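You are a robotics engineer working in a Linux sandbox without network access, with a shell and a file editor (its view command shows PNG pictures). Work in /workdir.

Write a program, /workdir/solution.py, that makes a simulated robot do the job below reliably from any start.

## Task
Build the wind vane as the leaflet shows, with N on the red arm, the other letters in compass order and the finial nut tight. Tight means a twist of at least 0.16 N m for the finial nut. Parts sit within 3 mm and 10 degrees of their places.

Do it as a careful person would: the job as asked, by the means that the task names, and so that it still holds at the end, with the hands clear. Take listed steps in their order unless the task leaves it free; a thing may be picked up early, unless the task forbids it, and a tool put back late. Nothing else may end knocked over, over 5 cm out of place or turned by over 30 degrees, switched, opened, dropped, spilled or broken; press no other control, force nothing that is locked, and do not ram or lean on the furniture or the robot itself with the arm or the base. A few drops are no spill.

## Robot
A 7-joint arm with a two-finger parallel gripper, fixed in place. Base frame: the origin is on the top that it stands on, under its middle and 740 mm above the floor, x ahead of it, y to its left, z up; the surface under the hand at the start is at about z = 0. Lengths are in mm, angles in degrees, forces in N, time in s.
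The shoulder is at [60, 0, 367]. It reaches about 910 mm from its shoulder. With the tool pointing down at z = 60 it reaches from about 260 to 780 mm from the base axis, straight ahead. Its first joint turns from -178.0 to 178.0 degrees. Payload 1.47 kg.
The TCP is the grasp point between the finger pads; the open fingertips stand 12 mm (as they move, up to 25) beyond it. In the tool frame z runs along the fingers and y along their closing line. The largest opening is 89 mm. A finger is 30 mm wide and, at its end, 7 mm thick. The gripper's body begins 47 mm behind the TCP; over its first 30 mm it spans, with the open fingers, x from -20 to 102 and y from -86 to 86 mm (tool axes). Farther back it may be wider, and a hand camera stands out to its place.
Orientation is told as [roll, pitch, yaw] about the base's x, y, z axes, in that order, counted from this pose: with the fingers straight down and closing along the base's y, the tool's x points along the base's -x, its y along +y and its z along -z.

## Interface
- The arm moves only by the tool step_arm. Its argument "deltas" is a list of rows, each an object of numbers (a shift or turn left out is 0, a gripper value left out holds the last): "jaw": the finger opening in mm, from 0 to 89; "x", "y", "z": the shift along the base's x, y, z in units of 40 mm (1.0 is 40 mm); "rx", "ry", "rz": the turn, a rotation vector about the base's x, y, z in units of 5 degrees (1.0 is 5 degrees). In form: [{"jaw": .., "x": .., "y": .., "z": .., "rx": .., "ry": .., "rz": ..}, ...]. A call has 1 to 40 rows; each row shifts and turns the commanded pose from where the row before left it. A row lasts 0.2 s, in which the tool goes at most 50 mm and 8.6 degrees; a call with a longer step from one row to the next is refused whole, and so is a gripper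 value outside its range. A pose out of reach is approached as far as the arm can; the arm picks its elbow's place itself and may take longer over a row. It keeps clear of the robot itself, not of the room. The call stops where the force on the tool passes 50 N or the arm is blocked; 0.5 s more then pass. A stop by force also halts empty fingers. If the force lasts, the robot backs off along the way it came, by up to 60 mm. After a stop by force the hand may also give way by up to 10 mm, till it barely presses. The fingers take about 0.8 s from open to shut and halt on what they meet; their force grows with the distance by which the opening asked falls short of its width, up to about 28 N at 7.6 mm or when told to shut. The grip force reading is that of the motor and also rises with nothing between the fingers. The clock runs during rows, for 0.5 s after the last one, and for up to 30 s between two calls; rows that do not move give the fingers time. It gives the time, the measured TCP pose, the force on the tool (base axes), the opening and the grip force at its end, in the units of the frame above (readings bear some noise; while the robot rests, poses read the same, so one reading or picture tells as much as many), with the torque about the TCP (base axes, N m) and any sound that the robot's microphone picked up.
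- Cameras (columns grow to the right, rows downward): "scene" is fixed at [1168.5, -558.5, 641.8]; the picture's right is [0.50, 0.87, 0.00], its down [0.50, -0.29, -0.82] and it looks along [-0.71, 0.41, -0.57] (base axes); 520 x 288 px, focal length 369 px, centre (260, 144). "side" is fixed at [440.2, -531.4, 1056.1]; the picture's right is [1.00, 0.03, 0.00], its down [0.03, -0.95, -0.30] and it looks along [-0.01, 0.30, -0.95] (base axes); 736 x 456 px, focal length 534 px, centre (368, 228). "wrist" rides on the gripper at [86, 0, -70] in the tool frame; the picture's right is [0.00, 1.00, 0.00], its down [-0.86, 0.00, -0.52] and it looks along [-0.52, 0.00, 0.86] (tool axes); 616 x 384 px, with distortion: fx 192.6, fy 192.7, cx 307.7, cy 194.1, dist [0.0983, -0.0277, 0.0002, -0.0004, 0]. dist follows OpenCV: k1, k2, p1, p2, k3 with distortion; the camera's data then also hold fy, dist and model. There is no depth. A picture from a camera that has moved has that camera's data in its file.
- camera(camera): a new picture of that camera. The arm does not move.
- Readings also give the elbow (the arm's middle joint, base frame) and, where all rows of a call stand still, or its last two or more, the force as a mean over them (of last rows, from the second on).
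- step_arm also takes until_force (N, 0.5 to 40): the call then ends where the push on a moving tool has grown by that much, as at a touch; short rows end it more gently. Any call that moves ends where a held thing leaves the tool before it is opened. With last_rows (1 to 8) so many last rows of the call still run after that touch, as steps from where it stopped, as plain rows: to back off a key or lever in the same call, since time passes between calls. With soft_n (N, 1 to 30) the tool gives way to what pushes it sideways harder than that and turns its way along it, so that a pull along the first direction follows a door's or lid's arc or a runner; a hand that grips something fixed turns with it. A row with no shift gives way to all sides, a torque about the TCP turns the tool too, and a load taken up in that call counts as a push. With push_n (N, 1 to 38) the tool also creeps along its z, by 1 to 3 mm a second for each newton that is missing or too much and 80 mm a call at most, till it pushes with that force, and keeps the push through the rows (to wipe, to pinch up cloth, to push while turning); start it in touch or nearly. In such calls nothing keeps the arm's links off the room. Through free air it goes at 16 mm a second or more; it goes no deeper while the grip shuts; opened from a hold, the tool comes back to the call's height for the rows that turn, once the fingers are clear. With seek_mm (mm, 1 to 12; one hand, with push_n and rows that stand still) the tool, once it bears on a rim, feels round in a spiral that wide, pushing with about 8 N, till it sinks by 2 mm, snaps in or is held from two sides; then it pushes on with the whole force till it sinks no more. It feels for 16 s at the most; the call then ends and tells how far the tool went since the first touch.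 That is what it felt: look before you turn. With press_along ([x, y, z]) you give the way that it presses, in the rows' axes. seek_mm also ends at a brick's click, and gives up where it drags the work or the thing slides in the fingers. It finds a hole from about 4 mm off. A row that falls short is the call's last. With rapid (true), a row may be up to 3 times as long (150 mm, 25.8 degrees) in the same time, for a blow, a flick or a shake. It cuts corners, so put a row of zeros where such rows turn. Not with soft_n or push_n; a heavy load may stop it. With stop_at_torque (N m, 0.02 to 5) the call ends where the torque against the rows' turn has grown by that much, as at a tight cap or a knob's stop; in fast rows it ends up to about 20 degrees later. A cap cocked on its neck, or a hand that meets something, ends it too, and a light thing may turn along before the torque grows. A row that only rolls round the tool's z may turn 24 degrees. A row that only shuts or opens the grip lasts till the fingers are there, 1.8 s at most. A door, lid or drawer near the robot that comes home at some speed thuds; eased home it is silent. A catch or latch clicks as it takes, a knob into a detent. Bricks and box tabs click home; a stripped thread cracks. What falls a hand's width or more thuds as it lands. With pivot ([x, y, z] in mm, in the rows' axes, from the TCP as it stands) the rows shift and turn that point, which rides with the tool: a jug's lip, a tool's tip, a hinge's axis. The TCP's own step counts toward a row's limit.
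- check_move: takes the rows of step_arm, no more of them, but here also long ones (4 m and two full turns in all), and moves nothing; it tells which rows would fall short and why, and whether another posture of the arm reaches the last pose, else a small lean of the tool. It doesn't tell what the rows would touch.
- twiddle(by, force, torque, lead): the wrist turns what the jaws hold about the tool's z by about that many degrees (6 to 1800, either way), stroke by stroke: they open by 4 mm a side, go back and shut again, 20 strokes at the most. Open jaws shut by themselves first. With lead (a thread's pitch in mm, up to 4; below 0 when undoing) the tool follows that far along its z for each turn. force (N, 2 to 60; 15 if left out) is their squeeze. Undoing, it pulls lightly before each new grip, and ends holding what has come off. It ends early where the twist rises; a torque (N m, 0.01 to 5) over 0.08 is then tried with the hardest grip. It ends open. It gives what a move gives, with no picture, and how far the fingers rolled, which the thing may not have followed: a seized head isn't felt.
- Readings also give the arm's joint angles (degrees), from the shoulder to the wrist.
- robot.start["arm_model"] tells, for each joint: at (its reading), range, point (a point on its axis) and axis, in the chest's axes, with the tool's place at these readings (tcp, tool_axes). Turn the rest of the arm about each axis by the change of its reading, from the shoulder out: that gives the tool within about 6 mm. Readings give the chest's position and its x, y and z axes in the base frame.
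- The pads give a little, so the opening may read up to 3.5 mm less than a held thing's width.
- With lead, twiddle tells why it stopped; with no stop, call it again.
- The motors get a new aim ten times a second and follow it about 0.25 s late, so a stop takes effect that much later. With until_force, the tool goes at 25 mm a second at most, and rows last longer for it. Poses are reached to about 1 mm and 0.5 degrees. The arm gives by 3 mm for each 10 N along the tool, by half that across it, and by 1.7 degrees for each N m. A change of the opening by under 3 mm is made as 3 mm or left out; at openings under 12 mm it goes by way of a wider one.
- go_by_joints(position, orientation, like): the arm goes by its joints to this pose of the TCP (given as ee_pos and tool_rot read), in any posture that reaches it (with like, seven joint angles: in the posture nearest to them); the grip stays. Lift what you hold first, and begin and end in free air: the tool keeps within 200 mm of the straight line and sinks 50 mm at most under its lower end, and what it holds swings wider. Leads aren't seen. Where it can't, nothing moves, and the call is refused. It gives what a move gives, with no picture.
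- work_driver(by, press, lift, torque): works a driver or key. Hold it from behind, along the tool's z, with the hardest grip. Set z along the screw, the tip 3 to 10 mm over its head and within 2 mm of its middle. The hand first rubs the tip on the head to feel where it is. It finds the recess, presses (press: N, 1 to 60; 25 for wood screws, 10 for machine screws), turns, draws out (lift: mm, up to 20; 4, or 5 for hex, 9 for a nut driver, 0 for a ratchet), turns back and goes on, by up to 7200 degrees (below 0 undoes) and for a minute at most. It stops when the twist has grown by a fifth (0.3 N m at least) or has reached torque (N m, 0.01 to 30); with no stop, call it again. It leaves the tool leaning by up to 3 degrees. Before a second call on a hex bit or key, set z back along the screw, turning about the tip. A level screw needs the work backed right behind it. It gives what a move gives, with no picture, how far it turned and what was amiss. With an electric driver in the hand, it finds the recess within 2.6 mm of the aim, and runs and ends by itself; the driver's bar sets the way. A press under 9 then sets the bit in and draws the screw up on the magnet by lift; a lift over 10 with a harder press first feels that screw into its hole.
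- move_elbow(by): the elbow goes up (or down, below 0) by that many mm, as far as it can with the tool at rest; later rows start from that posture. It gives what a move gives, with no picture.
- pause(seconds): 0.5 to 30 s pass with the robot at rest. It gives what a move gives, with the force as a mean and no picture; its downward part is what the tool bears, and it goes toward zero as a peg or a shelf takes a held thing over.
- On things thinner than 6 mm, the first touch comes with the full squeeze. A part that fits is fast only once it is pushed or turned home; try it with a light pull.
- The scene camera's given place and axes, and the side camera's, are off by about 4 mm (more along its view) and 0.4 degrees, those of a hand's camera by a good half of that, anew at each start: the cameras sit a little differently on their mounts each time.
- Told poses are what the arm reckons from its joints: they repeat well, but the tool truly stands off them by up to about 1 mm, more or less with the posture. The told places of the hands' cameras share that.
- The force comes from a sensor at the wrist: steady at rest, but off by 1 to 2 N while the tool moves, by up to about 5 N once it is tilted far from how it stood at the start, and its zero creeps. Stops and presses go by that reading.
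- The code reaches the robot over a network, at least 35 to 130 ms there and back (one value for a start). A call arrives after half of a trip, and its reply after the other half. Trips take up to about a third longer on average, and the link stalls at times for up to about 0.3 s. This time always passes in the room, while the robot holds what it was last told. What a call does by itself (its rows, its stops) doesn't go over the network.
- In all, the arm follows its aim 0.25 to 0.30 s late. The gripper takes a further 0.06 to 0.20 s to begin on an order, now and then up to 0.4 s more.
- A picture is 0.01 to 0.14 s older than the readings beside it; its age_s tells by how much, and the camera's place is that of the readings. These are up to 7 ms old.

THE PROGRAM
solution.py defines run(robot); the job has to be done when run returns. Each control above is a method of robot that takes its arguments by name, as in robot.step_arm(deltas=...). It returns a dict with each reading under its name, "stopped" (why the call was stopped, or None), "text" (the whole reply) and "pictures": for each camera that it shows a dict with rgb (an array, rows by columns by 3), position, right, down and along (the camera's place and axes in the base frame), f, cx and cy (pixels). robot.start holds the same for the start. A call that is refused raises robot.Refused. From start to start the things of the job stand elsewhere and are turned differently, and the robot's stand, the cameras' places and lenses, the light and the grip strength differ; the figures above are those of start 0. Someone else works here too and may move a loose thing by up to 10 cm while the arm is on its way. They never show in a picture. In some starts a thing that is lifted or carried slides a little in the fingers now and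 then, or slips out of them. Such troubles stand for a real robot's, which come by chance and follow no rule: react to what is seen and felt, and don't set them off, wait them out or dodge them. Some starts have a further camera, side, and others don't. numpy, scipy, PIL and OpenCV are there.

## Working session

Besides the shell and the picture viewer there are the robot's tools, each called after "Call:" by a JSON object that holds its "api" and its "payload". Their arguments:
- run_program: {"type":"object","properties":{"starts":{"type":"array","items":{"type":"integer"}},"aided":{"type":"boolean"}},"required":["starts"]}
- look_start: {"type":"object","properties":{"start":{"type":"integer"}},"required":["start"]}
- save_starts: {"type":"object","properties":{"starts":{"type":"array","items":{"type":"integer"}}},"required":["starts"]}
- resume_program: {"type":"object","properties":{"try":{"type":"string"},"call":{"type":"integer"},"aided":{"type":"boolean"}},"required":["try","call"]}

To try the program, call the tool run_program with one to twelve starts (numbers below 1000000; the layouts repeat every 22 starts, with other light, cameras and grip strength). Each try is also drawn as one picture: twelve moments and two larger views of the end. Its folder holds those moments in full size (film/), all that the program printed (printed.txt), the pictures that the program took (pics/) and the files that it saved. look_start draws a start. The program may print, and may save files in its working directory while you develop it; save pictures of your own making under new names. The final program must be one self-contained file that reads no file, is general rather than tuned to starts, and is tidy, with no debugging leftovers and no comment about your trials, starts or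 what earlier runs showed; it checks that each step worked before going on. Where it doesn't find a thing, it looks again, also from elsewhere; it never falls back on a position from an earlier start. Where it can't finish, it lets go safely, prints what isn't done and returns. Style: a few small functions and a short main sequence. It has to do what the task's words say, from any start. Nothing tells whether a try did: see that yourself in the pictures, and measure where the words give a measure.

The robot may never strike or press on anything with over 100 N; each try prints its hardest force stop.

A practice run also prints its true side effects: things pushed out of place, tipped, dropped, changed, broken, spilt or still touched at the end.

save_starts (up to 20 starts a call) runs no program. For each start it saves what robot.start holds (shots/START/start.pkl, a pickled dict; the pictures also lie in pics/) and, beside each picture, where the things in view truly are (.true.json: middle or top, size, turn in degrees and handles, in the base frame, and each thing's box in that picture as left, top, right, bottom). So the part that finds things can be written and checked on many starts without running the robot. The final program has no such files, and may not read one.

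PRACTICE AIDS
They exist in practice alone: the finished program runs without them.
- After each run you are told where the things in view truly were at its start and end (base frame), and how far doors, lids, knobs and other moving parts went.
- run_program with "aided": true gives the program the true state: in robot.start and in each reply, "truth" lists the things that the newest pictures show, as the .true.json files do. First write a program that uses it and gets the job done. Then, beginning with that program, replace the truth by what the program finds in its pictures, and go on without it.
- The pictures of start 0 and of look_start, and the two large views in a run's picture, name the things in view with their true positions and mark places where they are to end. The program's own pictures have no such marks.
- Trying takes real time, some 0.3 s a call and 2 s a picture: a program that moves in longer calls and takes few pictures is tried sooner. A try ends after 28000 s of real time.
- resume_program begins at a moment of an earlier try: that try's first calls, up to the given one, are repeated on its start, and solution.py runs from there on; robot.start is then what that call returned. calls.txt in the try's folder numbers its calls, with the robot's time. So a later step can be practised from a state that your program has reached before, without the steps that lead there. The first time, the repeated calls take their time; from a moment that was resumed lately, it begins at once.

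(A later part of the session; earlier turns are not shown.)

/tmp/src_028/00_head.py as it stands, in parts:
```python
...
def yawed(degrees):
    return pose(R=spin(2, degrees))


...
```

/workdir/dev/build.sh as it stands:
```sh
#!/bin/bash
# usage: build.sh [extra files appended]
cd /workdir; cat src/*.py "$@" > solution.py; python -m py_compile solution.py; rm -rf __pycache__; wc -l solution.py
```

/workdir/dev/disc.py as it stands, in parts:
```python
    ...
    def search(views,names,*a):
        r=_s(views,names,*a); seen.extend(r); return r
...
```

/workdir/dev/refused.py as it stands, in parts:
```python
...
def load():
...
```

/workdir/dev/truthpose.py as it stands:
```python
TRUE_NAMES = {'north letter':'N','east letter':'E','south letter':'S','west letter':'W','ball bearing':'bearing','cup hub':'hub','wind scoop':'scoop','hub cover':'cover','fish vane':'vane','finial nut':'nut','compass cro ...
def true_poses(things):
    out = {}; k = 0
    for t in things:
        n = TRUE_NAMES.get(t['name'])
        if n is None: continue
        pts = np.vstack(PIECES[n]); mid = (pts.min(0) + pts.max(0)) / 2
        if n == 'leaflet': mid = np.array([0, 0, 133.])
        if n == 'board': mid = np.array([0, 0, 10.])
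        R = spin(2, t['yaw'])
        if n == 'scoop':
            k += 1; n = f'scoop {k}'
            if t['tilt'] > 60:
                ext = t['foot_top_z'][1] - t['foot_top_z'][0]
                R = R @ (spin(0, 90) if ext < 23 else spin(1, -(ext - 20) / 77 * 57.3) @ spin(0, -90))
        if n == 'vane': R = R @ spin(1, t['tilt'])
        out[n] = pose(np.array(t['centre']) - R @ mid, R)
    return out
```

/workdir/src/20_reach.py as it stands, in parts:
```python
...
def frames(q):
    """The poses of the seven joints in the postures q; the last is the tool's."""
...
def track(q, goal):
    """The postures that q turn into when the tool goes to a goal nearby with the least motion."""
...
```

```bash
cd /workdir && cat src/70_steps.py src/90_run.py; cat dev/v_inhand.py; cat dev/wrap.py
```

```text
# ---------------------------------------------------------------- handling the parts

TOUCH = 1.6


def grip(scene, name, hold):
    """Shuts the jaws on a part. Returns the hold as it has turned out, and the poses that lift the part."""
    arm, lying = scene.arm, on_top(name, scene.things[name])
    path = pick_path(Space(without(scene.things, name)), name, hold, lying)
    arm.jaws(hold.opening)
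    arm.travel(Space(scene.things), hand_balls(hold.opening), *path)
    if not scene.refit([scene.picture()], name, NEARLY):
        raise Trouble('it is not where it was')
    above, tool, *lift = scene.things[name] @ inverse(lying) @ path
    if arm.move(backed(tool, 25), 10, until_force=6) or arm.move(tool, 5, until_force=6):
        arm.move(above)
        raise Trouble('the hand met something')
    arm.jaws(0)
    if not arm.holds(hold):
        arm.jaws(hold.opening)
        arm.move(above)
        raise Trouble('the jaws missed it')
    return hold._replace(tool=hold.tool @ pose((inverse(tool) @ arm.tool)[:3, 3] * (1, 0, 1))), lift


def pick(scene, name, hold):
    """Takes a part up, and returns the hold as it has turned out."""
    hold, lift = grip(scene, name, hold)
    del scene.things[name]
    for goal in lift:
        scene.arm.move(goal, 8, until_force=12)
    return hold


def carry(scene, name, plan, above):
    """Brings the held part to the loft above its place, which it first meets at that height."""
    arm, tool = scene.arm, plan.place @ plan.hold.tool
    loads = [load_balls(name, inverse(tool) @ shifted(plan.place, -sag * Z)) for sag in (0, SAG)]
    if not arm.empty():
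        arm.travel(Space(scene.things), np.vstack([hand_balls(plan.hold.width), *loads]), *place_path(tool, above + LOFT))
    if arm.empty():
        raise Trouble('it slipped out')


def seen_in_hand(scene, view, name, hold):
    """The pose of the held part in the tool's frame: as it was gripped, unless it has plainly slid down or swung."""
    tool, across = scene.arm.tool, scene.arm.tool[:3, 1]
    gripped, down = tool @ inverse(hold.tool), unit(across * across[2] - Z)
    sight = middle_of(name, gripped) - view.camera[:3, 3]
    maps = [evidence(view, COLOURS[kind(name)], scene.things)]

    def fitted(T, third, doubt, handicap):
        aside = unit(np.cross(across, third))
        T, share = fit([view], name, T, scene.things, doubt, 5, np.column_stack([aside, across, np.cross(aside, across)]))
        return Guess(share + 0.4 * likeness([view], maps, kind(name), T[None])[0] - handicap, name, T)

    guesses = [fitted(gripped, sight, (1.5, 0.5, 0.15, 1, 3, 1), 0)]
    for sag in range(3, SAG + 8, 3):
        guesses.append(fitted(shifted(gripped, sag * down), down, (0.3, 0.5, 3, 1, 0.7, 1), 0.05))
    for sag, swing in product((0, 5, 10), (12, -12, 25, -25)):
        swung = shifted(tool, sag * down) @ pose(18 * Z, spin(1, swing)) @ pose(-18 * Z) @ inverse(hold.tool)
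        guesses.append(fitted(swung, sight, (2, 0.5, 0.7, 1, 4, 1), 0.12))
    return inverse(tool) @ best(guesses).pose


def lower(arm, goal, zero, rims, slack):
    """Feels the tool down to a goal, slowly at the rims (heights above it), and circles where the part catches.

    Tells whether the part got there but for the slack, or else out of the fingers."""
    circles = 2 * len(rims)
    for _ in range(80):
        miss, force = (goal - arm.tool)[:3, 3], arm.force - zero
        left, caught = -miss[2], force[2] > TOUCH
        if left < (slack if caught else 0.3) or arm.empty():
            return True
        if not caught:
            step = np.clip(min(left - rim - 2.5 for rim in (*rims, 0) if left > rim - 4), 0.9, 8)
            aside = 0.7 * miss[:2] if left > max(rims) + 0.5 else 0.15 * force[:2]
            arm.nudge(*[np.r_[aside, -step] / 2] * 2)
        elif circles:
            arm.circle(1.7 - 0.6 * (circles % 2 == 0))
            circles -= 1
        else:
            break
    return False


def press(arm, goal, zero, most):
    """Pushes the tool down to a goal with at most that force. Once in touch, it gives way sideways."""
    step = 0.8
    for _ in range(80):
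        miss, force = (goal - arm.tool)[:3, 3], arm.force - zero
        if miss[2] > -0.2 or force[2] > most:
            break
        aside = 0.15 * force[:2] + 0.5 * miss[:2] * (norm(force) < TOUCH)
        arm.nudge(*[np.r_[aside, -step] / 2] * 2)
        left = (arm.tool - goal)[2, 3]
        step = np.clip(min(1.5 * (-miss[2] - left), left - 3), 0.9, 4)


def release(scene, name, hold, T):
    scene.arm.jaws(hold.opening)
    scene.things[name] = T
    scene.arm.move(backed(scene.arm.tool, HOVER), 10, until_force=8)


def set_down(scene, name, plan):
    """Lays the held part on the bench."""
    arm = scene.arm
    carry(scene, name, plan, 0)
    held = seen_in_hand(scene, scene.picture(), name, plan.hold)
    tool = plan.place @ plan.hold.tool
    sag = apply(plan.place, surface(name))[:, 2].min() - apply(tool @ held, surface(name))[:, 2].min()
    lower(arm, shifted(tool, sag * Z), arm.rest(), [0], CLEAR)
    release(scene, name, plan.hold, arm.tool @ held)


def line_up(scene, name, plan, above):
    """Brings the held part just above its place, by one picture of both. Returns the place and the tool's pose there."""
    on_carrier = inverse(scene.things[carrier(name)]) @ plan.place
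    carry(scene, name, plan, above)
    view = scene.picture()
    held = seen_in_hand(scene, view, name, plan.hold)
    scene.things[name] = scene.arm.tool @ held
    sight = unit(plan.place[:3, 3] - view.camera[:3, 3])
    axes, along = spin(2, heading(sight)), 0.1 + 0.9 * sight[2] ** 4
    moved = not scene.refit([view], 'cross', (3 * along, *SHIFTED[1:]), 4, axes) and scene.bare([view], 'cross') > 0.25
    if carrier(name) == 'hub':
        scene.put('hub', centred(scene.things, 'hub'))
        scene.refit([view], 'hub', (0.7 * along, 0.7, 0.5, 0.3, 0.3, 5), 4, axes)
    del scene.things[name]
    place = scene.things[carrier(name)] @ on_carrier
    if moved:
        raise Trouble('the cross has moved')
    if not scene.arm.holds(plan.hold) or Space(scene.things).room(place @ inverse(held), hand_balls(plan.hold.width)) < -1:
        raise Trouble('it has slid too far in the hand')
    scene.arm.move(shifted(place @ inverse(held), (above + 5) * Z), 4, until_force=6)
    return place, place @ inverse(held)


def feel_on(scene, name, plan, rims, slack, beyond=0):
    """Lowers the held part to its place, which it returns. Where it stays on the rim, it is tried a little aside and looked at anew."""
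    arm = scene.arm
    for turns in ((0, 1, 2), (0, 3, 4), (5, 6, 7)):
        place, goal = line_up(scene, name, plan, rims[0])
        plan, zero = plan._replace(place=place), arm.rest()
        for turn in turns:
            aim = shifted(goal, 1.2 * np.sqrt(turn) * spin(2, 137.5 * turn) @ X)
            if turn and (arm.tool - goal)[2, 3] > rims[0] - 2:
                arm.move(shifted(aim, (rims[0] + 4) * Z), 2, until_force=6)
            if lower(arm, shifted(aim, -beyond * Z), zero, np.add(rims, beyond), slack + beyond):
                return place
            arm.nudge(2 * Z, 2 * Z)
        arm.move(shifted(goal, (rims[0] + LOFT) * Z), 4)
    raise Trouble('it does not go on')


def turn_hub(scene, hold):
    """Turns the hub, which spins freely, by the scoop in the hand to stand as in the leaflet. Returns the motion."""
    arm, hub, start = scene.arm, scene.things['hub'], scene.arm.tool
    stray = min(turn_between(hub, seats(scene.things, 'hub'))[:, 2], key=abs)
    end = hub @ yawed(stray) @ inverse(hub) @ start
    fixed = without(scene.things, 'hub', *[name for name in STEPS if carrier(name) == 'hub'])
    if abs(stray) > 3 and not arm.empty() and passable(Space(fixed), hold, (start, end, backed(end, HOVER))):
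        arm.orbit(hub[:3, 3], stray)
        scene.put('hub', hub @ yawed(turn_between(start, arm.tool)[2]))
    return scene.things['hub'] @ inverse(hub)


def slide_on(scene, name, plan):
    """Slides the held part onto its tab, its peg or the mast, and lets go."""
    above = entry(name)
    place = feel_on(scene, name, plan, [above, above - THREAD] if name in HEIGHTS else [above], 6)
    if carrier(name) == 'hub':
        place = turn_hub(scene, plan.hold) @ place
    release(scene, name, plan.hold, place)
    scene.confirm(name, place)


def fork(mast, yaw, tilt, height):
    """The tool's pose with its fingers on both sides of the mast and their lowest corners at a height."""
    R = spin(2, yaw) @ DOWN @ spin(1, tilt)
    return pose((*mast[:2], height + 3.5) - R @ (-12.5 * np.sign(R[2, 0]) * (tilt != 0), 0, tip(FORK) - 3.5), R)


def fork_path(scene):
    """Tool poses for pushing the bearing down: flat as far as the mast's tip allows, and tilted for the rest."""
    space, mast, foot = Space(without(scene.things, 'bearing')), scene.things['cross'][:3, 3], MAST_FOOT + 10
    paths = [[fork(mast, yaw, *stage) for stage in ((0, MAST_TOP + 22), (0, foot + 24), (0, foot + 29),
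                                                    (tilt, foot + 29), (tilt, foot - 2))]
             for yaw in range(0, 360, 20) for tilt in (40, -40)]
    paths = [path for path in paths if space.room(np.array(path), hand_balls(FORK)).min() > 1]
    costs = [min(space.ways(*path)[1], default=np.inf) + 0.1 * gap(path[0], scene.arm.tool)[1] + pose_cost(path[-1], FORK)
             for path in paths]
    if min(costs, default=np.inf) == np.inf:
        raise Trouble('no room to press it down')
    return paths[np.argmin(costs)]


def press_bearing(scene):
    """Pushes the bearing down the mast with the fingertips."""
    arm, path = scene.arm, fork_path(scene)
    arm.jaws(FORK)
    arm.travel(Space(scene.things), hand_balls(FORK), *path)
    for start, goal in (path[:2], path[3:]):
        arm.move(start, 10)
        press(arm, goal, arm.rest(), 41)
        left = (arm.tool - goal)[2, 3]
        arm.nudge(*[3 * Z] * 5)
        if left > 5:
            break
    arm.jaws(30)
    arm.move(backed(arm.tool, HOVER), 10, until_force=8)
    scene.confirm('bearing', seats(scene.things, 'bearing')[0])


def fit_bearing(scene, name, plan):
    """Starts the tight bearing on the mast, and then presses it home."""
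    arm = scene.arm
    place, goal = line_up(scene, name, plan, 3)
    zero, goal = arm.rest(), shifted(goal, -2 * Z)
    for radius in (1, 1.7, 2.4):
        press(arm, goal, zero, 3.5)
        arm.circle(radius)
    press(arm, shifted(goal, -3 * Z), zero, 14)
    release(scene, name, plan.hold, place)
    press_bearing(scene)


def tighten_nut(scene, hold):
    """Turns the gripped nut tight. After each turn the pads are set so low that they cover it all the way down."""
    arm, seat = scene.arm, seats(scene.things, 'nut')[0]
    low = pose((*arm.tool[:2, 3], seat[2, 3] + 3 + tip(hold.width)), arm.tool[:3, :3])
    for _ in range(10):
        stop = arm.note(arm.robot.twiddle(by=360, force=15, torque=NUT_TORQUE, lead=NUT_LEAD)) or ''
        if 'torque asked for' in stop or arm.empty():
            break
        arm.move(low, 3, until_force=6)
    release(scene, 'nut', hold, seat)
    if 'torque asked for' not in stop:
        scene.lose('nut', seat[:3, 3])
        raise Trouble('it does not get tight')
    scene.confirm('nut', seat)


def screw_on_nut(scene, name, plan):
    """Sets the nut on the thread and turns it tight."""
    feel_on(scene, name, plan, [3], 1.2, beyond=2)
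    if not scene.arm.holds(plan.hold):
        raise Trouble('it slipped out')
    tighten_nut(scene, plan.hold)


# ---------------------------------------------------------------- the job

def let_go(scene, name, hold, lying):
    """Frees the hand of a part: on a clear spot of the bench, or else on whatever is under it."""
    arm = scene.arm
    for _ in range(2):
        with suppress(Trouble):
            arm.rest()
            if not arm.empty() and (plan := parking_plan(scene.things, name, hold, lying)):
                return set_down(scene, name, plan)
    if not arm.empty():
        arm.move(shifted(arm.tool, -arm.tool[2, 3] * Z), 4, until_force=4)
        release(scene, name, hold, arm.tool)
    scene.lose(name, arm.tool[:3, 3])


def handle(scene, name, plan, finish):
    """Picks a part and has finish bring it to its place. Where that fails, the hand is freed."""
    lying = scene.things[name]
    plan = plan._replace(hold=pick(scene, name, plan.hold))
    try:
        finish(scene, name, plan)
    except Trouble:
        if name not in (*scene.things, *scene.last_seen):
            let_go(scene, name, plan.hold, lying)
        scene.review(scene.things['cross'][:3, 3] + 60 * Z)
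        raise


def advance(scene, name):
    """Seats a part, or else makes that easier: by clearing its seat, laying it anew or moving a neighbour."""
    if not (name in scene.things or scene.find_on_cross(name) or scene.find_again(name)):
        raise Trouble('it is not to be seen')
    scene.inspect(name)
    if name != 'nut' and sits(scene.things, name):
        return scene.confirm(name, scene.things[name])
    if name == 'bearing' and on_mast(scene.things, name):
        return press_bearing(scene)
    blockers = scene.neighbours(name, 6, seats(scene.things, name)[0])
    if not blockers and (plan := direct_plan(scene.things, name)):
        if name == 'nut' and on_mast(scene.things, name):
            return tighten_nut(scene, grip(scene, name, plan.hold)[0])
        return handle(scene, name, plan, {'bearing': fit_bearing, 'nut': screw_on_nut}.get(name, slide_on))
    moves = [(other, None) for other in blockers] or [
        (name, direct_plan), (name, staging_plan), *[(other, None) for other in (*scene.neighbours(name, 60), name)]]
    for mover, onward in moves:
        if mover != name:
            scene.inspect(mover)
        if plan := staging_plan(scene.things, mover, onward):
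            return handle(scene, mover, plan, set_down)
    raise Trouble('the hand cannot get at it')


def run(robot):
    scene, tries = Scene(Arm(robot)), Counter()
    while scene.loose() and tries[name := scene.loose()[0]] < 15:
        tries[name] += 1
        try:
            if not scene.surveyed:
                scene.survey()
            advance(scene, name)
            if not scene.loose():
                scene.check_all()
        except Trouble as trouble:
            print(f'{name}: {trouble}')
    print('Not done: ' + ', '.join(scene.loose()) if scene.loose() else 'The wind vane is built.')
def fit_about(views, name, T, things, doubt, reach, axes, about):
    start, twist = T, np.zeros(6)
    scale = np.kron(np.eye(2), axes) / doubt
    stiffness = scale @ scale.T
    for turn, width in enumerate(np.geomspace(reach, 1.1, 9)):
        if turn % 3 == 0:
            outlines = [view.outline(name, T, things) for view in views]
        found = Match(*map(np.concatenate, zip(*[view.match(rows, T, width) for view, rows in zip(views, outlines)])))
        J, weight = levers(found.points, found.pull, about + twist[:3]), found.weight * found.support / (4 * width ** 2)
        twist += np.linalg.solve(J.T * weight @ J + stiffness, J.T * weight @ found.miss - stiffness @ twist)
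        T = twisted(start, twist, about)
    return T, found.weight @ found.support / (found.support.sum() + 20) / views[0].clarity
def make(doubt, swings, handicap, keep=True, colour=.4):
  def f(scene, view, name, hold):
    tool, across = scene.arm.tool, scene.arm.tool[:3, 1]
    gripped, down = tool @ inverse(hold.tool), unit(across * across[2] - Z)
    sight = middle_of(name, gripped) - view.camera[:3, 3]
    maps = [evidence(view, COLOURS[kind(name)], scene.things)]
    def fitted(T, third, doubt, handicap, about=None):
        aside = unit(np.cross(across, third))
        T, share = fit_about([view], name, T, scene.things, doubt, 5, np.column_stack([aside, across, np.cross(aside, across)]), middle_of(name,T) if about is None else about)
        return Guess(share + colour * likeness([view], maps, kind(name), T[None])[0] - handicap, name, T)
    guesses = [fitted(gripped, sight, (1.5, 0.5, 0.15, 1, 3, 1), 0)]*keep
    for sag in range(3, SAG + 8, 3):
        guesses.append(fitted(shifted(gripped, sag * down), down, (0.3, 0.5, 3, 1, 0.7, 1), 0.05))
    for sag, swing in product((0, 5, 10), (12, -12, 25, -25)):
        swung = shifted(tool, sag * down) @ pose(18 * Z, spin(1, swing)) @ pose(-18 * Z) @ inverse(hold.tool)
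        guesses.append(fitted(swung, sight, (2, 0.5, 0.7, 1, 4, 1), 0.12))
    cup=apply(gripped,np.array([[51.7,-5.8,18.9]]))[0]
    for s in swings if hold.width>30 else ():
        guesses.append(fitted(twisted(gripped,np.r_[0,0,0,s*gripped[:3,2]],cup), sight, doubt, handicap, cup))
    return inverse(tool) @ best(guesses).pose
  return f
VARIANTS['b']=make((1,.5,.15,.3,3,4),(0,-4,-8,-12,4,8),0)


# ======================== dev logging ========================
import pickle, time, functools, traceback, sys
LOG = open('log.txt', 'w')
np.set_printoptions(precision=1, suppress=True, linewidth=220)
DEV = dict(depth=0, truth={}, arm=None, scene=None, pics=0, states=[])
def log(*a): print('%5.0f %s' % (DEV['arm'].reply['clock'] if DEV['arm'] else 0, ' ' * DEV['depth']), *a, file=LOG, flush=True)
def brief(a):
    if isinstance(a, (str, int, float, bool)) or a is None: return str(a)
    if isinstance(a, Plan): return 'Plan(%s lean %.0f at %s up %s)' % (brief(a.hold), lean(a.place @ a.hold.tool), a.place[:3, 3], a.place[2, :3])
    if isinstance(a, Hold): return 'Hold(w%.0f c%.0f skew%.0f)' % (a.width, a.cost, gap(a.aim, a.tool)[1])
    if isinstance(a, np.bool_): return str(a)
    if isinstance(a, list) and a and isinstance(a[0], View): return 'views%s' % [v.n for v in a]
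    if isinstance(a, list) and a and isinstance(a[0], Guess): return ' '.join('%s %.2f %s' % (g.name, g.score, against(g.name, g.pose)) for g in a[:3])
    return ''
def against(name, T):
    th = true_poses(DEV['truth'].values())
    ks = [k for k in th if kind(k) == kind(name)]
    if not ks: return '?'
    k = min(ks, key=lambda k: norm(middle_of(k, th[k]) - middle_of(k, T)))
    d = middle_of(k, T) - middle_of(k, th[k]); a = turn_between(th[k], T)
    if kind(k) in ('bearing', 'cover', 'nut'): a = np.degrees(np.arccos(T[2, 2].clip(-1, 1)))
    elif kind(k) == 'hub': a = np.array([np.degrees(np.arccos(T[2, 2].clip(-1, 1))), (heading(T[:3, 0]) - heading(th[k][:3, 0]) + 60) % 120 - 60])
    return 'err%s%s' % (d, np.round(a))
def traced(owner, name, quiet=False):
    f = getattr(owner, name) if not isinstance(owner, dict) else owner[name]
    @functools.wraps(f)
    def g(*a, **k):
        if not quiet: log(name, *filter(None, map(brief, a)))
        DEV['depth'] += 1; t = time.process_time()
        try: r = f(*a, **k)
        except Trouble as e:
            DEV['depth'] -= 1; log('!!', name, e); raise
        DEV['depth'] -= 1; t = time.process_time() - t
        if brief(r) not in ('', 'None') or name.endswith('plan') or t > 15 and quiet: log('->', name, brief(r), '%.0fs' % t)
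        return r
    if isinstance(owner, dict): owner[name] = g
    else: setattr(owner, name, g)
for _n in 'advance grip carry set_down slide_on fit_bearing screw_on_nut tighten_nut press_bearing direct_plan staging_plan parking_plan let_go release lower press turn_hub'.split(): traced(globals(), _n)
for _n in ('search', 'route'): traced(globals(), _n, True)
for _n in 'survey find_on_cross find_again inspect confirm lose follow_cross'.split(): traced(Scene, _n)
traced(Scene, 'look', True); traced(Arm, 'travel', True)
_note, _init, _fit, _discover, _advance, _run, _nudge, _line_up, _jaws, _seen = Arm.note, Scene.__init__, fit, discover, advance, run, Arm.nudge, line_up, Arm.jaws, seen_in_hand
def note(self, reply):
    r = _note(self, reply); DEV['arm'] = self
    if r: log('STOP', r[:150], self.tool[:3, 3], self.force, self.opening)
    if 'fingers rolled' in reply: log('twiddle', reply['fingers rolled'], self.tool[:3, 3], self.force)
    return r
Arm.note = note
_hop = Arm.hop
def hop(self, q):
    q0, t0 = self.joints, self.reply['clock']
    ok = _hop(self, q)
    if not ok and self.joints is q0: log('HOP refused', q0, q)
    elif not ok or self.reply['clock'] - t0 > 35: log('HOP', ok, '%.1fs' % (self.reply['clock'] - t0), q0, q, self.joints)
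    return ok
Arm.hop = hop
def nudge(self, *shifts):
    r = _nudge(self, *shifts); log('.', 'circle %.1f' % norm(shifts[0]) if len(shifts) > 8 else np.sum(shifts, 0), self.tool[:3, 3], 'F', self.force, self.opening); return r
Arm.nudge = nudge
def jaws(self, o):
    r = _jaws(self, o)
    if o == 0: log('shut', self.opening, 'F', self.force, 'lean %.0f' % lean(self.tool))
    return r
Arm.jaws = jaws
def take_truth(reply):
    new = reply.get('truth') or []
    for t in new:
        key = t['name']
        if key == 'wind scoop':
            old = [k for k, u in DEV['truth'].items() if u['name'] == key]
            near = [k for k in old if norm(np.subtract(DEV['truth'][k]['centre'], t['centre'])) < 12]
            key = near[0] if near else 'scoop%d' % len(old)
        DEV['truth'][key] = t
def picture(self):
    reply = self.arm.robot.camera(camera='wrist'); take_truth(reply)
    view = View(reply['pictures']['wrist'], self.arm.reply, self.calibration)
    DEV['pics'] += 1; view.n = DEV['pics']
    DEV['states'].append(dict(n=view.n, clock=self.arm.reply['clock'], position=reply['pictures']['wrist']['position'], tool=self.arm.tool, joints=self.arm.joints, opening=self.arm.opening, cal=tuple(self.calibration),
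                              readings={k: self.arm.reply[k] for k in ('ee_pos', 'tool_rot', 'joint angles', 'gripper_width')},
                              things=dict(self.things), seated=list(self.seated), truth=reply.get('truth')))
    return view
Scene.picture = picture
def fit(views, name, T, things, doubt, reach, *a):
    U, share = _fit(views, name, T, things, doubt, reach, *a)
    if sys._getframe(1).f_code.co_name not in ('judged', '<genexpr>', '<listcomp>', 'follow_spin', 'fitted'):
        log('fit', name, [v.n for v in views], 'share %.2f' % share, 'moved', middle_of(name, U) - middle_of(name, T), turn_between(T, U), against(name, U))
    return U, share
def seen_in_hand(scene, view, name, hold):
    held = _seen(scene, view, name, hold); tool = scene.arm.tool; DEV['states'][-1].update(hold=tuple(hold), held=name)
    log('INHAND', name, view.n, 'lean %.0f camup %.1f' % (lean(tool), tool[2, 0]), 'nominal', against(name, tool @ inverse(hold.tool)), 'used', against(name, tool @ held), 'w', scene.arm.opening)
    return held
_spin = Scene.follow_spin
def follow_spin(self, views, name, riders):
    T = self.things[name]; _spin(self, views, name, riders)
    log('spin', name, turn_between(T, self.things[name]), against(name, self.things[name]), 'yaw on cross %.0f' % heading((inverse(self.things['cross']) @ self.things[name])[:3, 0]))
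Scene.follow_spin = follow_spin
def discover(*a, **k):
    found = _discover(*a, **k); log('discovered', *['%s %s |' % (n, against(n, T)) for n, T in found.items()]); return found
_cal = calibrate
def calibrate(views, *a):
    r = _cal(views, *a); log('CAL', against('cross', r[0]), np.round(r[1][0] * 10), r[1][1][:3, 3], turn_between(pose(), r[1][1]), 'clarity %.2f' % r[1][2]); return r
def advance(scene, name):
    DEV['scene'] = scene
    DEV['states'].append(dict(n=None, clock=scene.arm.reply['clock'], name=name, joints=scene.arm.joints, cal=tuple(scene.calibration), things=dict(scene.things), seated=list(scene.seated), last_seen=dict(scene.last_seen), mount=scene.mount))
    try: return _advance(scene, name)
    finally: pickle.dump(DEV['states'], open('states.pkl', 'wb'))
def run(robot):
    t = time.process_time()
    try: _run(robot)
    except Exception: log(traceback.format_exc()); print(traceback.format_exc()[-400:])
    pickle.dump(DEV['states'], open('states.pkl', 'wb'))
    log('END cpu %.0f' % (time.process_time() - t))
```

```bash
cd /workdir && dev/build.sh dev/truthpose.py dev/wrap.py && ls runs | tail -30 | tr '\n' ' '; echo; cat dev/inhand.py; cat dev/replay.py; ls runs/034_start61; grep -n -A14 "tighten_nut" runs/034_start61/log.txt | cut -c1-220 | head -30
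```

```text
1877 solution.py
029_start4 030_start11 030_start2 030_start4 030_start7 031_start11 031_start2 031_start24 031_start4 032_start12 032_start14 032_start16 032_start2 032_start23 032_start24 032_start4 032_start5 033_start14 033_start4 033_start47 033_start50 034_start44 034_start52 034_start53 034_start54 034_start57 034_start59 034_start61 034_start63 035_start61 
# usage: inhand.py scoop|other [file with variants]: error of seen_in_hand at the part's foot
exec(open('/workdir/dev/replay.py').read())
from types import SimpleNamespace as NS
np.set_printoptions(precision=1,suppress=True,linewidth=200)
VARIANTS={'now':seen_in_hand}
if len(sys.argv)>2: exec(open(sys.argv[2]).read())
runs={}; rows=[]
for run,n,true,tilt in pickle.load(open('/workdir/dev/inhand.pkl','rb')):
    if run not in runs: runs={run:Run(run)}
    R=runs[run]; st=R.by[n]; name,hold=st['held'],Hold(*st['hold'])
    if (kind(name)=='scoop')!=(sys.argv[1]=='scoop'): continue
    v=R.view(n); sc=NS(arm=NS(tool=st['tool']),things=st['things'])
    def err(T):
        D=inverse(true)@T; yaw=heading(D[:3,0]) if kind(name) in 'scoop N E S W vane' else 0
        at=apply(D,np.array([[0,0,7.]]))[0]-7*Z
        return np.r_[at,(yaw+90)%180-90,np.degrees(np.arccos(T[2,2].clip(-1,1)))-tilt]
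    if os.environ.get('STEEP') and unit(true[:3,3]-v.camera[:3,3])[2]>-.6: continue
    rows.append((run[4:],n,name,lean(st['tool']),st['tool'][2,0],tilt,[err(st['tool']@inverse(hold.tool))]+[err(st['tool']@f(sc,v,name,hold)) for f in VARIANTS.values()]))
E=np.array([r[-1] for r in rows]); xy=norm(E[:,:,:2]-np.median(E[:,1:,:2],(0,1))*0,axis=2)
for k,label in enumerate(['nominal',*VARIANTS]):
    print('%-8s'%label,'mean',E[:,k].mean(0),'sd',E[:,k].std(0),'xy 50/75/90/100',np.percentile(xy[:,k],[50,75,90,100]),'>2.5:',(xy[:,k]>2.5).sum(),'of',len(xy))
for r,x in zip(rows,xy):
    if x[-1]>3 : print(*r[:3],'lean %.0f up %.1f tilt %.0f'%r[3:6],r[6][0],r[6][-1])
pickle.dump(rows,open('/tmp/rows.pkl','wb'))
exec(open('/workdir/dev/data.py').read())
import os
class Run:
    def __init__(s,name):
        s.dir=f'/workdir/runs/{name}'; s.states=pickle.load(open(s.dir+'/states.pkl','rb'))
        for x in s.states:
            if 'leaflet' in x['things']: x['things']['easel']=x['things'].pop('leaflet')
        s.by={x['n']:x for x in s.states if x['n']}
        s.files=sorted(glob.glob(s.dir+'/pics/*_wrist.json'),key=lambda f:int(os.path.basename(f).split('_')[0]))[1:]
        s.cal=Calibration(*s.states[-1]['cal']) if 'cal' in s.states[-1] else Calibration(error=s.states[-1]['error'])
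    def view(s,n):
        st=s.by[n]; f=s.files[n-1]; p=json.load(open(f))
        assert norm(np.subtract(p['position'],st['position']))<.2,(p['position'],st['position'])
        p['rgb']=np.ascontiguousarray(cv2.imread(f[:-4]+'png')[:,:,::-1])
        rd=st.get('readings') or {'ee_pos':st['tool'][:3,3],'tool_rot':Rotation.from_matrix(st['tool'][:3,:3]@DOWN).as_euler('xyz',degrees=True),'joint angles':st['joints'],'gripper_width':st['opening']}
        v=View(p,rd,s.cal); v.n=n; return v
    def recal(s):
        first=[x for x in s.states if not x['n']][0]; N=max(x['n'] for x in s.states if x['n'] and x['clock']<=first['clock'])
        s.cal=Calibration()
        T,s.cal=calibrate([s.view(n) for n in range(1,N+1)],'cross',s.by[N]['things']['cross'],s.by[N]['things']); return N,T
    def truth(s,n): return true_poses(s.by[n]['truth'] or [])
    def full(s,n,names=None,scale=.7):
        v=s.view(n); im=np.uint8(255*(v.rgb/255)**.75); th=s.by[n]['things']
        for k,T in th.items():
            if names and k in names:
                for p in v.project(apply(T,v.outline(k,T,th)[:,0])): cv2.circle(im,tuple((p*16).astype(int).tolist()),10,(255,0,255),-1,cv2.LINE_AA,4)
        return cv2.resize(im,None,fx=scale,fy=scale,interpolation=cv2.INTER_AREA)
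    def at(s,clock): return [x for x in s.states if not x['n'] and x['clock']<=clock+1][-1]
calls.txt
film
film.png
log.txt
pics
printed.txt
solution.py
states.pkl
904: 1973    tighten_nut Hold(w28 c2 skew0)
905- 1992     twiddle 360.0 [398.8 163.9 167.9] [-1.  -0.7 -0.1]
906- 2018     twiddle 360.0 [388.5 163.5 162.8] [-0.9 -0.8 -0.1]
907- 2022     STOP stopped in row 16: the arm was blocked (upper arm on something outside); the commanded pose is now the measured one [391.5 166.9 162.5] [-0.6 -0.9 -0.1] 42.0
908- 2029     STOP the arm was blocked (upper arm on something outside); the commanded pose is now the measured one [389.4 169.5 164.5] [-1.  -1.1  0.1] 41.5
909- 2029     twiddle 0.0 [389.4 169.5 164.5] [-1.  -1.1  0.1]
910- 2045     STOP the arm was blocked; the commanded pose is now the measured one [395.3 159.6 161.3] [-0.8 -1.4 -0.2] 42.0
911- 2045     twiddle 128.0 [395.3 159.6 161.3] [-0.8 -1.4 -0.2]
912- 2084     twiddle 360.0 [394.9 163.6 160.5] [-1.1 -0.9 -0.3]
913- 2123     twiddle 360.0 [391.  175.8 159.8] [-1.1 -0.9 -0.3]
914- 2125     STOP stopped in row 5: the force on the tool changed by as much as was asked; the commanded pose now lies on the row's line, as far along as the tool got [395.4 170.2 161. ] [-1.2 -0.9 -0.4] 41.5
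915- 2158     twiddle 360.0 [396.5 174.4 159.5] [-0.9 -0.5 -0.3]
916- 2195     STOP the twist at the wrist rose to the torque asked for [398.4 170.4 160.2] [-1.1 -0.7 -0.5] 41.5
917- 2195     twiddle 244.0 [398.4 170.4 160.2] [-1.1 -0.7 -0.5]
918- 2195     release nut Hold(w28 c2 skew0)
```

```bash
cd /workdir && tail -n +1170 runs/034_start61/calls.txt | cut -c1-260 | head -30
```

```text
1170 1961.6 s step_arm
1171 1963.0 s step_arm
1172 1964.4 s step_arm
1173 1965.8 s step_arm
1174 1967.2 s step_arm
1175 1968.6 s step_arm
1176 1970.0 s step_arm
1177 1971.4 s step_arm
1178 1972.8 s step_arm
1179 1992.0 s twiddle
1180 1998.6 s step_arm
1181 2018.0 s twiddle
1182 2021.8 s step_arm
1183 2029.4 s twiddle
1184 2035.8 s step_arm
1185 2044.9 s twiddle
1186 2049.9 s step_arm
1187 2084.3 s twiddle
1188 2085.3 s step_arm
1189 2123.0 s twiddle
1190 2124.8 s step_arm
1191 2158.1 s twiddle
1192 2159.3 s step_arm
1193 2195.2 s twiddle
1194 2196.0 s step_arm
1195 2198.4 s step_arm
1196 2201.2 s go_by_joints
1197 2203.3 s go_by_joints
1198 2203.4 s camera
1199 2206.4 s go_by_joints
```

```bash
cd /workdir && cat > dev/twid.py <<'EOF'
# posture at the nut and how the joints swing when the tool rolls
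exec(open('/workdir/dev/replay.py').read())
import re
np.set_printoptions(precision=0,suppress=True,linewidth=200)
for d in sorted(glob.glob('/workdir/runs/0[3-9]*_start*')):
    if not os.path.exists(d+'/log.txt') or not os.path.exists(d+'/states.pkl') or '035' in d: continue
    L=open(d+'/log.txt').read().split('\n'); tw=[l for l in L if ' twiddle ' in l]
    if not tw: continue
    st=[s for s in pickle.load(open(d+'/states.pkl','rb')) if s.get('held')=='nut']
    if not st: continue
    q=np.array(st[-1]['joints']); T=frames(q)[6]; out=[]
    for sgn in (1,-1):
        p=q[None]; 
        for a in range(10,121,10): p=track(p,T@yawed(sgn*a))
        out.append(p[0]-q)
    xy=np.array([[float(x) for x in re.search(r'\[(.*?)\]',l).group(1).split()] for l in tw])
    t=np.array([float(l.split()[0]) for l in tw])
    print(os.path.basename(d),q,'swing',*out,'drift %.1f'%norm(xy[:,:2]-xy[0,:2],axis=1).max(),'dt %.0f'%np.median(np.diff(t)),'r %.0f'%norm(T[:2,3]))
EOF
OMP_NUM_THREADS=1 python dev/twid.py
```

```text
031_start11 [  71.  -39.  -62.  156.  -43.   55. -151.] swing [-21.  14.  21.   2.  20.  -9. 105.] [  13.  -22.   -9.   -3.  -17.   18. -107.] drift 0.6 dt 26 r 367
032_start12 [-52.  20.  39. 117. -17.  48.  -4.] swing [ 17.  -3. -18.   0.   9.  -1. 114.] [ -18.    9.   21.   -1.  -15.    5. -110.] drift 1.4 dt 30 r 568
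032_start16 [  8.   5.  14. 133.  -2.  43. 143.] swing [  5.  -0.  -5.   0.   1.  -0. 120.] [  -6.    0.    6.   -0.   -1.    0. -119.] drift 0.5 dt 29 r 497
032_start2 [ 24.  19. -51. 121.  20.  48.  67.] swing [ 17.  14. -21.  -2.  20.   8. 107.] [ -17.   -5.   19.    0.   -9.   -2. -113.] drift 1.1 dt 30 r 545
032_start23 [ 31.  -1. -50. 139.  -1.  41.  12.] swing [ -2.   0.   2.   0.   0.  -0. 120.] [   2.   -0.   -2.   -0.   -0.    0. -120.] drift 1.2 dt 30 r 470
032_start24 [  99.  -24. -120.  121.  -27.   50.   70.] swing [ 19.   8. -21.   1.  13.  -3. 111.] [ -12.  -19.   18.   -2.  -22.   12. -106.] drift 1.3 dt 30 r 545
032_start5 [ -74.  -13.   38.  149.   12.   42. -106.] swing [-19.  -5.  19.  -1.  10.   2. 112.] [  15.    2.  -15.    0.   -5.   -1. -116.] drift 0.6 dt 27 r 409
033_start14 [-61.  25.  60. 120. -28.  50.  46.] swing [ 19.  -8. -21.   1.  14.  -4. 110.] [ -12.   19.   18.   -2.  -22.   12. -106.] drift 0.7 dt 30 r 552
033_start4 [-19.  31.  60. 114. -32.  54. -78.] swing [ 18. -10. -22.   1.  16.  -5. 109.] [ -10.   18.   18.   -2.  -20.   12. -108.] drift 0.9 dt 32 r 567
033_start47 [  -7.   16.   -9.  117.    3.   47. -123.] swing [ 15.   1. -16.  -0.   6.   0. 116.] [ -14.   -0.   15.    0.   -5.   -0. -116.] drift 1.0 dt 26 r 567
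033_start50 [  38.  -38.  -76.  146.  -46.   55. -139.] swing [-19.  20.  17.   2.  24. -12. 102.] [   8.  -24.   -2.   -2.  -17.   19. -108.] drift 0.7 dt 28 r 409
034_start44 [ 20.  -2. -37. 140.  -2.  42. 120.] swing [ -3.   0.   3.   0.   0.  -0. 120.] [   3.   -0.   -3.   -0.   -0.    0. -120.] drift 1.3 dt 29 r 464
034_start53 [ 40.  18. -47. 121.  18.  48.  13.] swing [ 18.  12. -21.  -1.  17.   6. 108.] [ -17.   -4.   18.    0.   -8.   -1. -114.] drift 0.6 dt 29 r 551
034_start54 [ -67.  -32.   85.  139.   42.   53. -118.] swing [ -5. -25.  -2.  -3.  20.  19. 107.] [ 15.  24. -13.   2. -29. -11. -98.] drift 1.4 dt 26 r 454
034_start57 [-108.  -30.  122.  114.   32.   54.   27.] swing [ 11. -18. -18.  -2.  20.  12. 108.] [ -18.    9.   21.    1.  -15.   -5. -110.] drift 0.9 dt 30 r 574
034_start59 [-116.  -41.  104.  119.   46.   60.    9.] swing [  3. -19. -11.  -2.  17.  15. 111.] [ -14.   18.   19.    2.  -22.  -11. -105.] drift 0.5 dt 29 r 551
034_start61 [-99.  12. 125. 145. -15.  42. -22.] swing [-15.  -3.  15.   0.   6.  -1. 116.] [  20.   13.  -20.   -1.  -19.    6. -106.] drift 14.2 dt 35 r 432
```

```bash
cd /workdir && ls runs/034_start61/film | tr '\n' ' '; sed -n 918,935p runs/034_start61/log.txt | cut -c1-200; python - <<'EOF'
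import pickle,numpy as np
np.set_printoptions(precision=0,suppress=True,linewidth=200)
import glob,os
for d in ['034_start61','034_start54','034_start57','034_start59','032_start24','033_start50','034_start44']:
    S=pickle.load(open(f'runs/{d}/states.pkl','rb'))
    i=max(k for k,s in enumerate(S) if s.get('held')=='nut')
    print(d,[ (round(s['clock']),np.round(s['joints'])) for s in S[i:i+2]])
EOF
grep -n "twiddle" runs/035_start61/log.txt | cut -c1-250 | head -20
```

```text
00_0s.png 01_49s.png 02_125s.png 03_220s.png 04_340s.png 05_531s.png 06_767s.png 07_944s.png 08_1164s.png 09_1511s.png 10_1862s.png 11_2250s.png  2195     release nut Hold(w28 c2 skew0)
 2198     confirm nut
 2211      -> look views[155, 156] 1s
 2211      fit cross [155, 156] share 0.28 moved [-1.   2.7 -0.4] [-0.  -0.  -2.3] err[-0.8 -1.6 -0.2][0. 0. 3.]
 2211      follow_cross
 2228       -> look views[157, 158, 159] 2s
 2228       -> search cross 0.62 err[0.6 0.2 0.4][-0. -0.  0.] cross 0.62 err[0.6 0.2 0.4][-0. -0.  0.] 1s
 2228      spin hub [ 0.  -0.1  0. ] err[ 0.5 -0.3  0.1][ 0. -2.] yaw on cross -123
 2228      spin vane [-0.1 -0.2 -0. ] err[2.3 0.9 0.3][ 1. -0. -0.] yaw on cross -0
 2228      fit nut [155, 156] share 0.62 moved [-0.1 -0.3  0.6] [-0.4 -0.4  0.2] err[ 0.4 -0.   1.2]1.0
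 2250  -> look views[160, 161, 162, 163] 3s
 2250  END cpu 267
034_start61 [(1952, array([-99.,  12., 125., 145., -15.,  42., -22.])), (2203, array([  -3.,  -21.,   37.,  153.,   -4.,   36., -109.]))]
034_start54 [(1375, array([ -67.,  -32.,   85.,  139.,   42.,   53., -118.])), (1589, array([ -34.,  -12.,   63.,  140.,  -16.,   43., -118.]))]
034_start57 [(1653, array([-108.,  -30.,  122.,  114.,   32.,   54.,   27.])), (1866, array([ -69.,  -37.,   92.,  138.,   47.,   28., -118.]))]
034_start59 [(1286, array([-116.,  -41.,  104.,  119.,   46.,   60.,    9.])), (1497, array([ -86.,  -34.,   88.,  144.,   63.,   26., -133.]))]
032_start24 [(1579, array([  99.,  -24., -120.,  121.,  -27.,   50.,   70.])), (1796, array([ 80., -36., -95., 127., -56.,  56., -84.]))]
033_start50 [(1440, array([  38.,  -38.,  -76.,  146.,  -46.,   55., -139.])), (1659, array([ -61.,  -13.,   32.,  147.,  -12.,   45., -128.]))]
034_start44 [(1707, array([ 20.,  -2., -37., 140.,  -2.,  42., 120.])), (1912, array([   3.,   -4.,  -10.,  138.,  -29.,   47., -111.]))]grep: runs/035_start61/log.txt: No such file or directory
```

View /workdir/runs/034_start61/film.png

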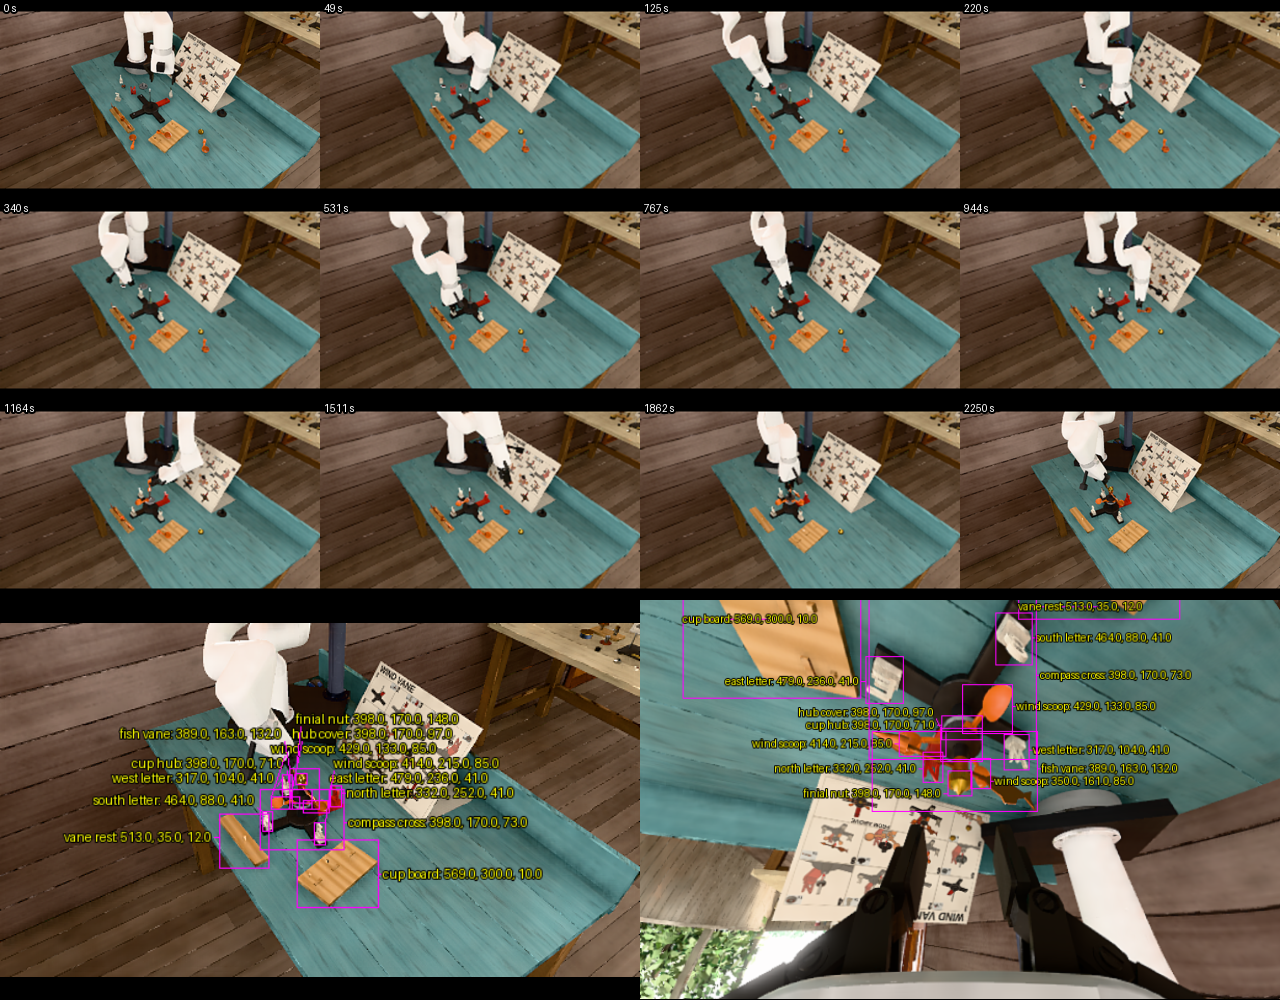

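```bash
cd /workdir && cut -c1-230 runs/035_start61/printed.txt | head -50; cat runs/035_start61/solution.py | tail -30
```

```text
start 1974 [-92.   1. 118. 147.  -2.  35. -32.] elbow [107.  18. 660.] [398. 166. 171.] [  -0.   -1. -120.] 
tw 1993 [-63.  -9.  90. 146.  16.  36. 135.] elbow [ 86.  66. 656.] [398. 165. 170.] [ 1.  1. 60.] 
tw 2021 [-59.  -1.  85. 146.   1.  36. 125.] elbow [105.  27. 660.] [395. 164. 168.] [ 2.  1. 80.] 
clock: 2020.6
ee_pos: [395.0, 164.5, 168.4]
tool_rot: [1.6, 1.3, 80.3]
wrist_force: [-0.7, -0.9, 0.0]
mean force: [-1.9, -1.57, 0.67]
moment: [0.1, -0.09, 0.01]
gripper_width: 42.4
gripper_force: 0.3
joint angles: [-58.7, -0.9, 85.0, 146.5, 1.4, 35.7, 124.8]
elbow: [104.9, 27.1, 660.1]
chest position: [-0.1, 0.0, 367.1]
chest axes: [[1.0, 0.0, 0.0], [0.0, 1.0, 0.0], [0.0, 0.0, 1.0]]
stops so far: 3, the hardest at 60 N
fingers rolled: 360.0
strokes: 3
import numpy as np
np.set_printoptions(precision=0, suppress=True, linewidth=200)
def show(tag, r):
    print(tag, '%.0f' % r['clock'], np.array(r['joint angles']), 'elbow', np.array(r['elbow']), np.array(r['ee_pos']), np.array(r['tool_rot']), (r.get('stopped') or '')[:50])
def run(robot):
    show('start', robot.start)
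    for i in range(2):
        r = robot.twiddle(by=360, force=15, torque=0.21, lead=1.5); show('tw', r)
        robot.camera(camera='scene'); robot.camera(camera='side')
    print(r['text'][:600])
```

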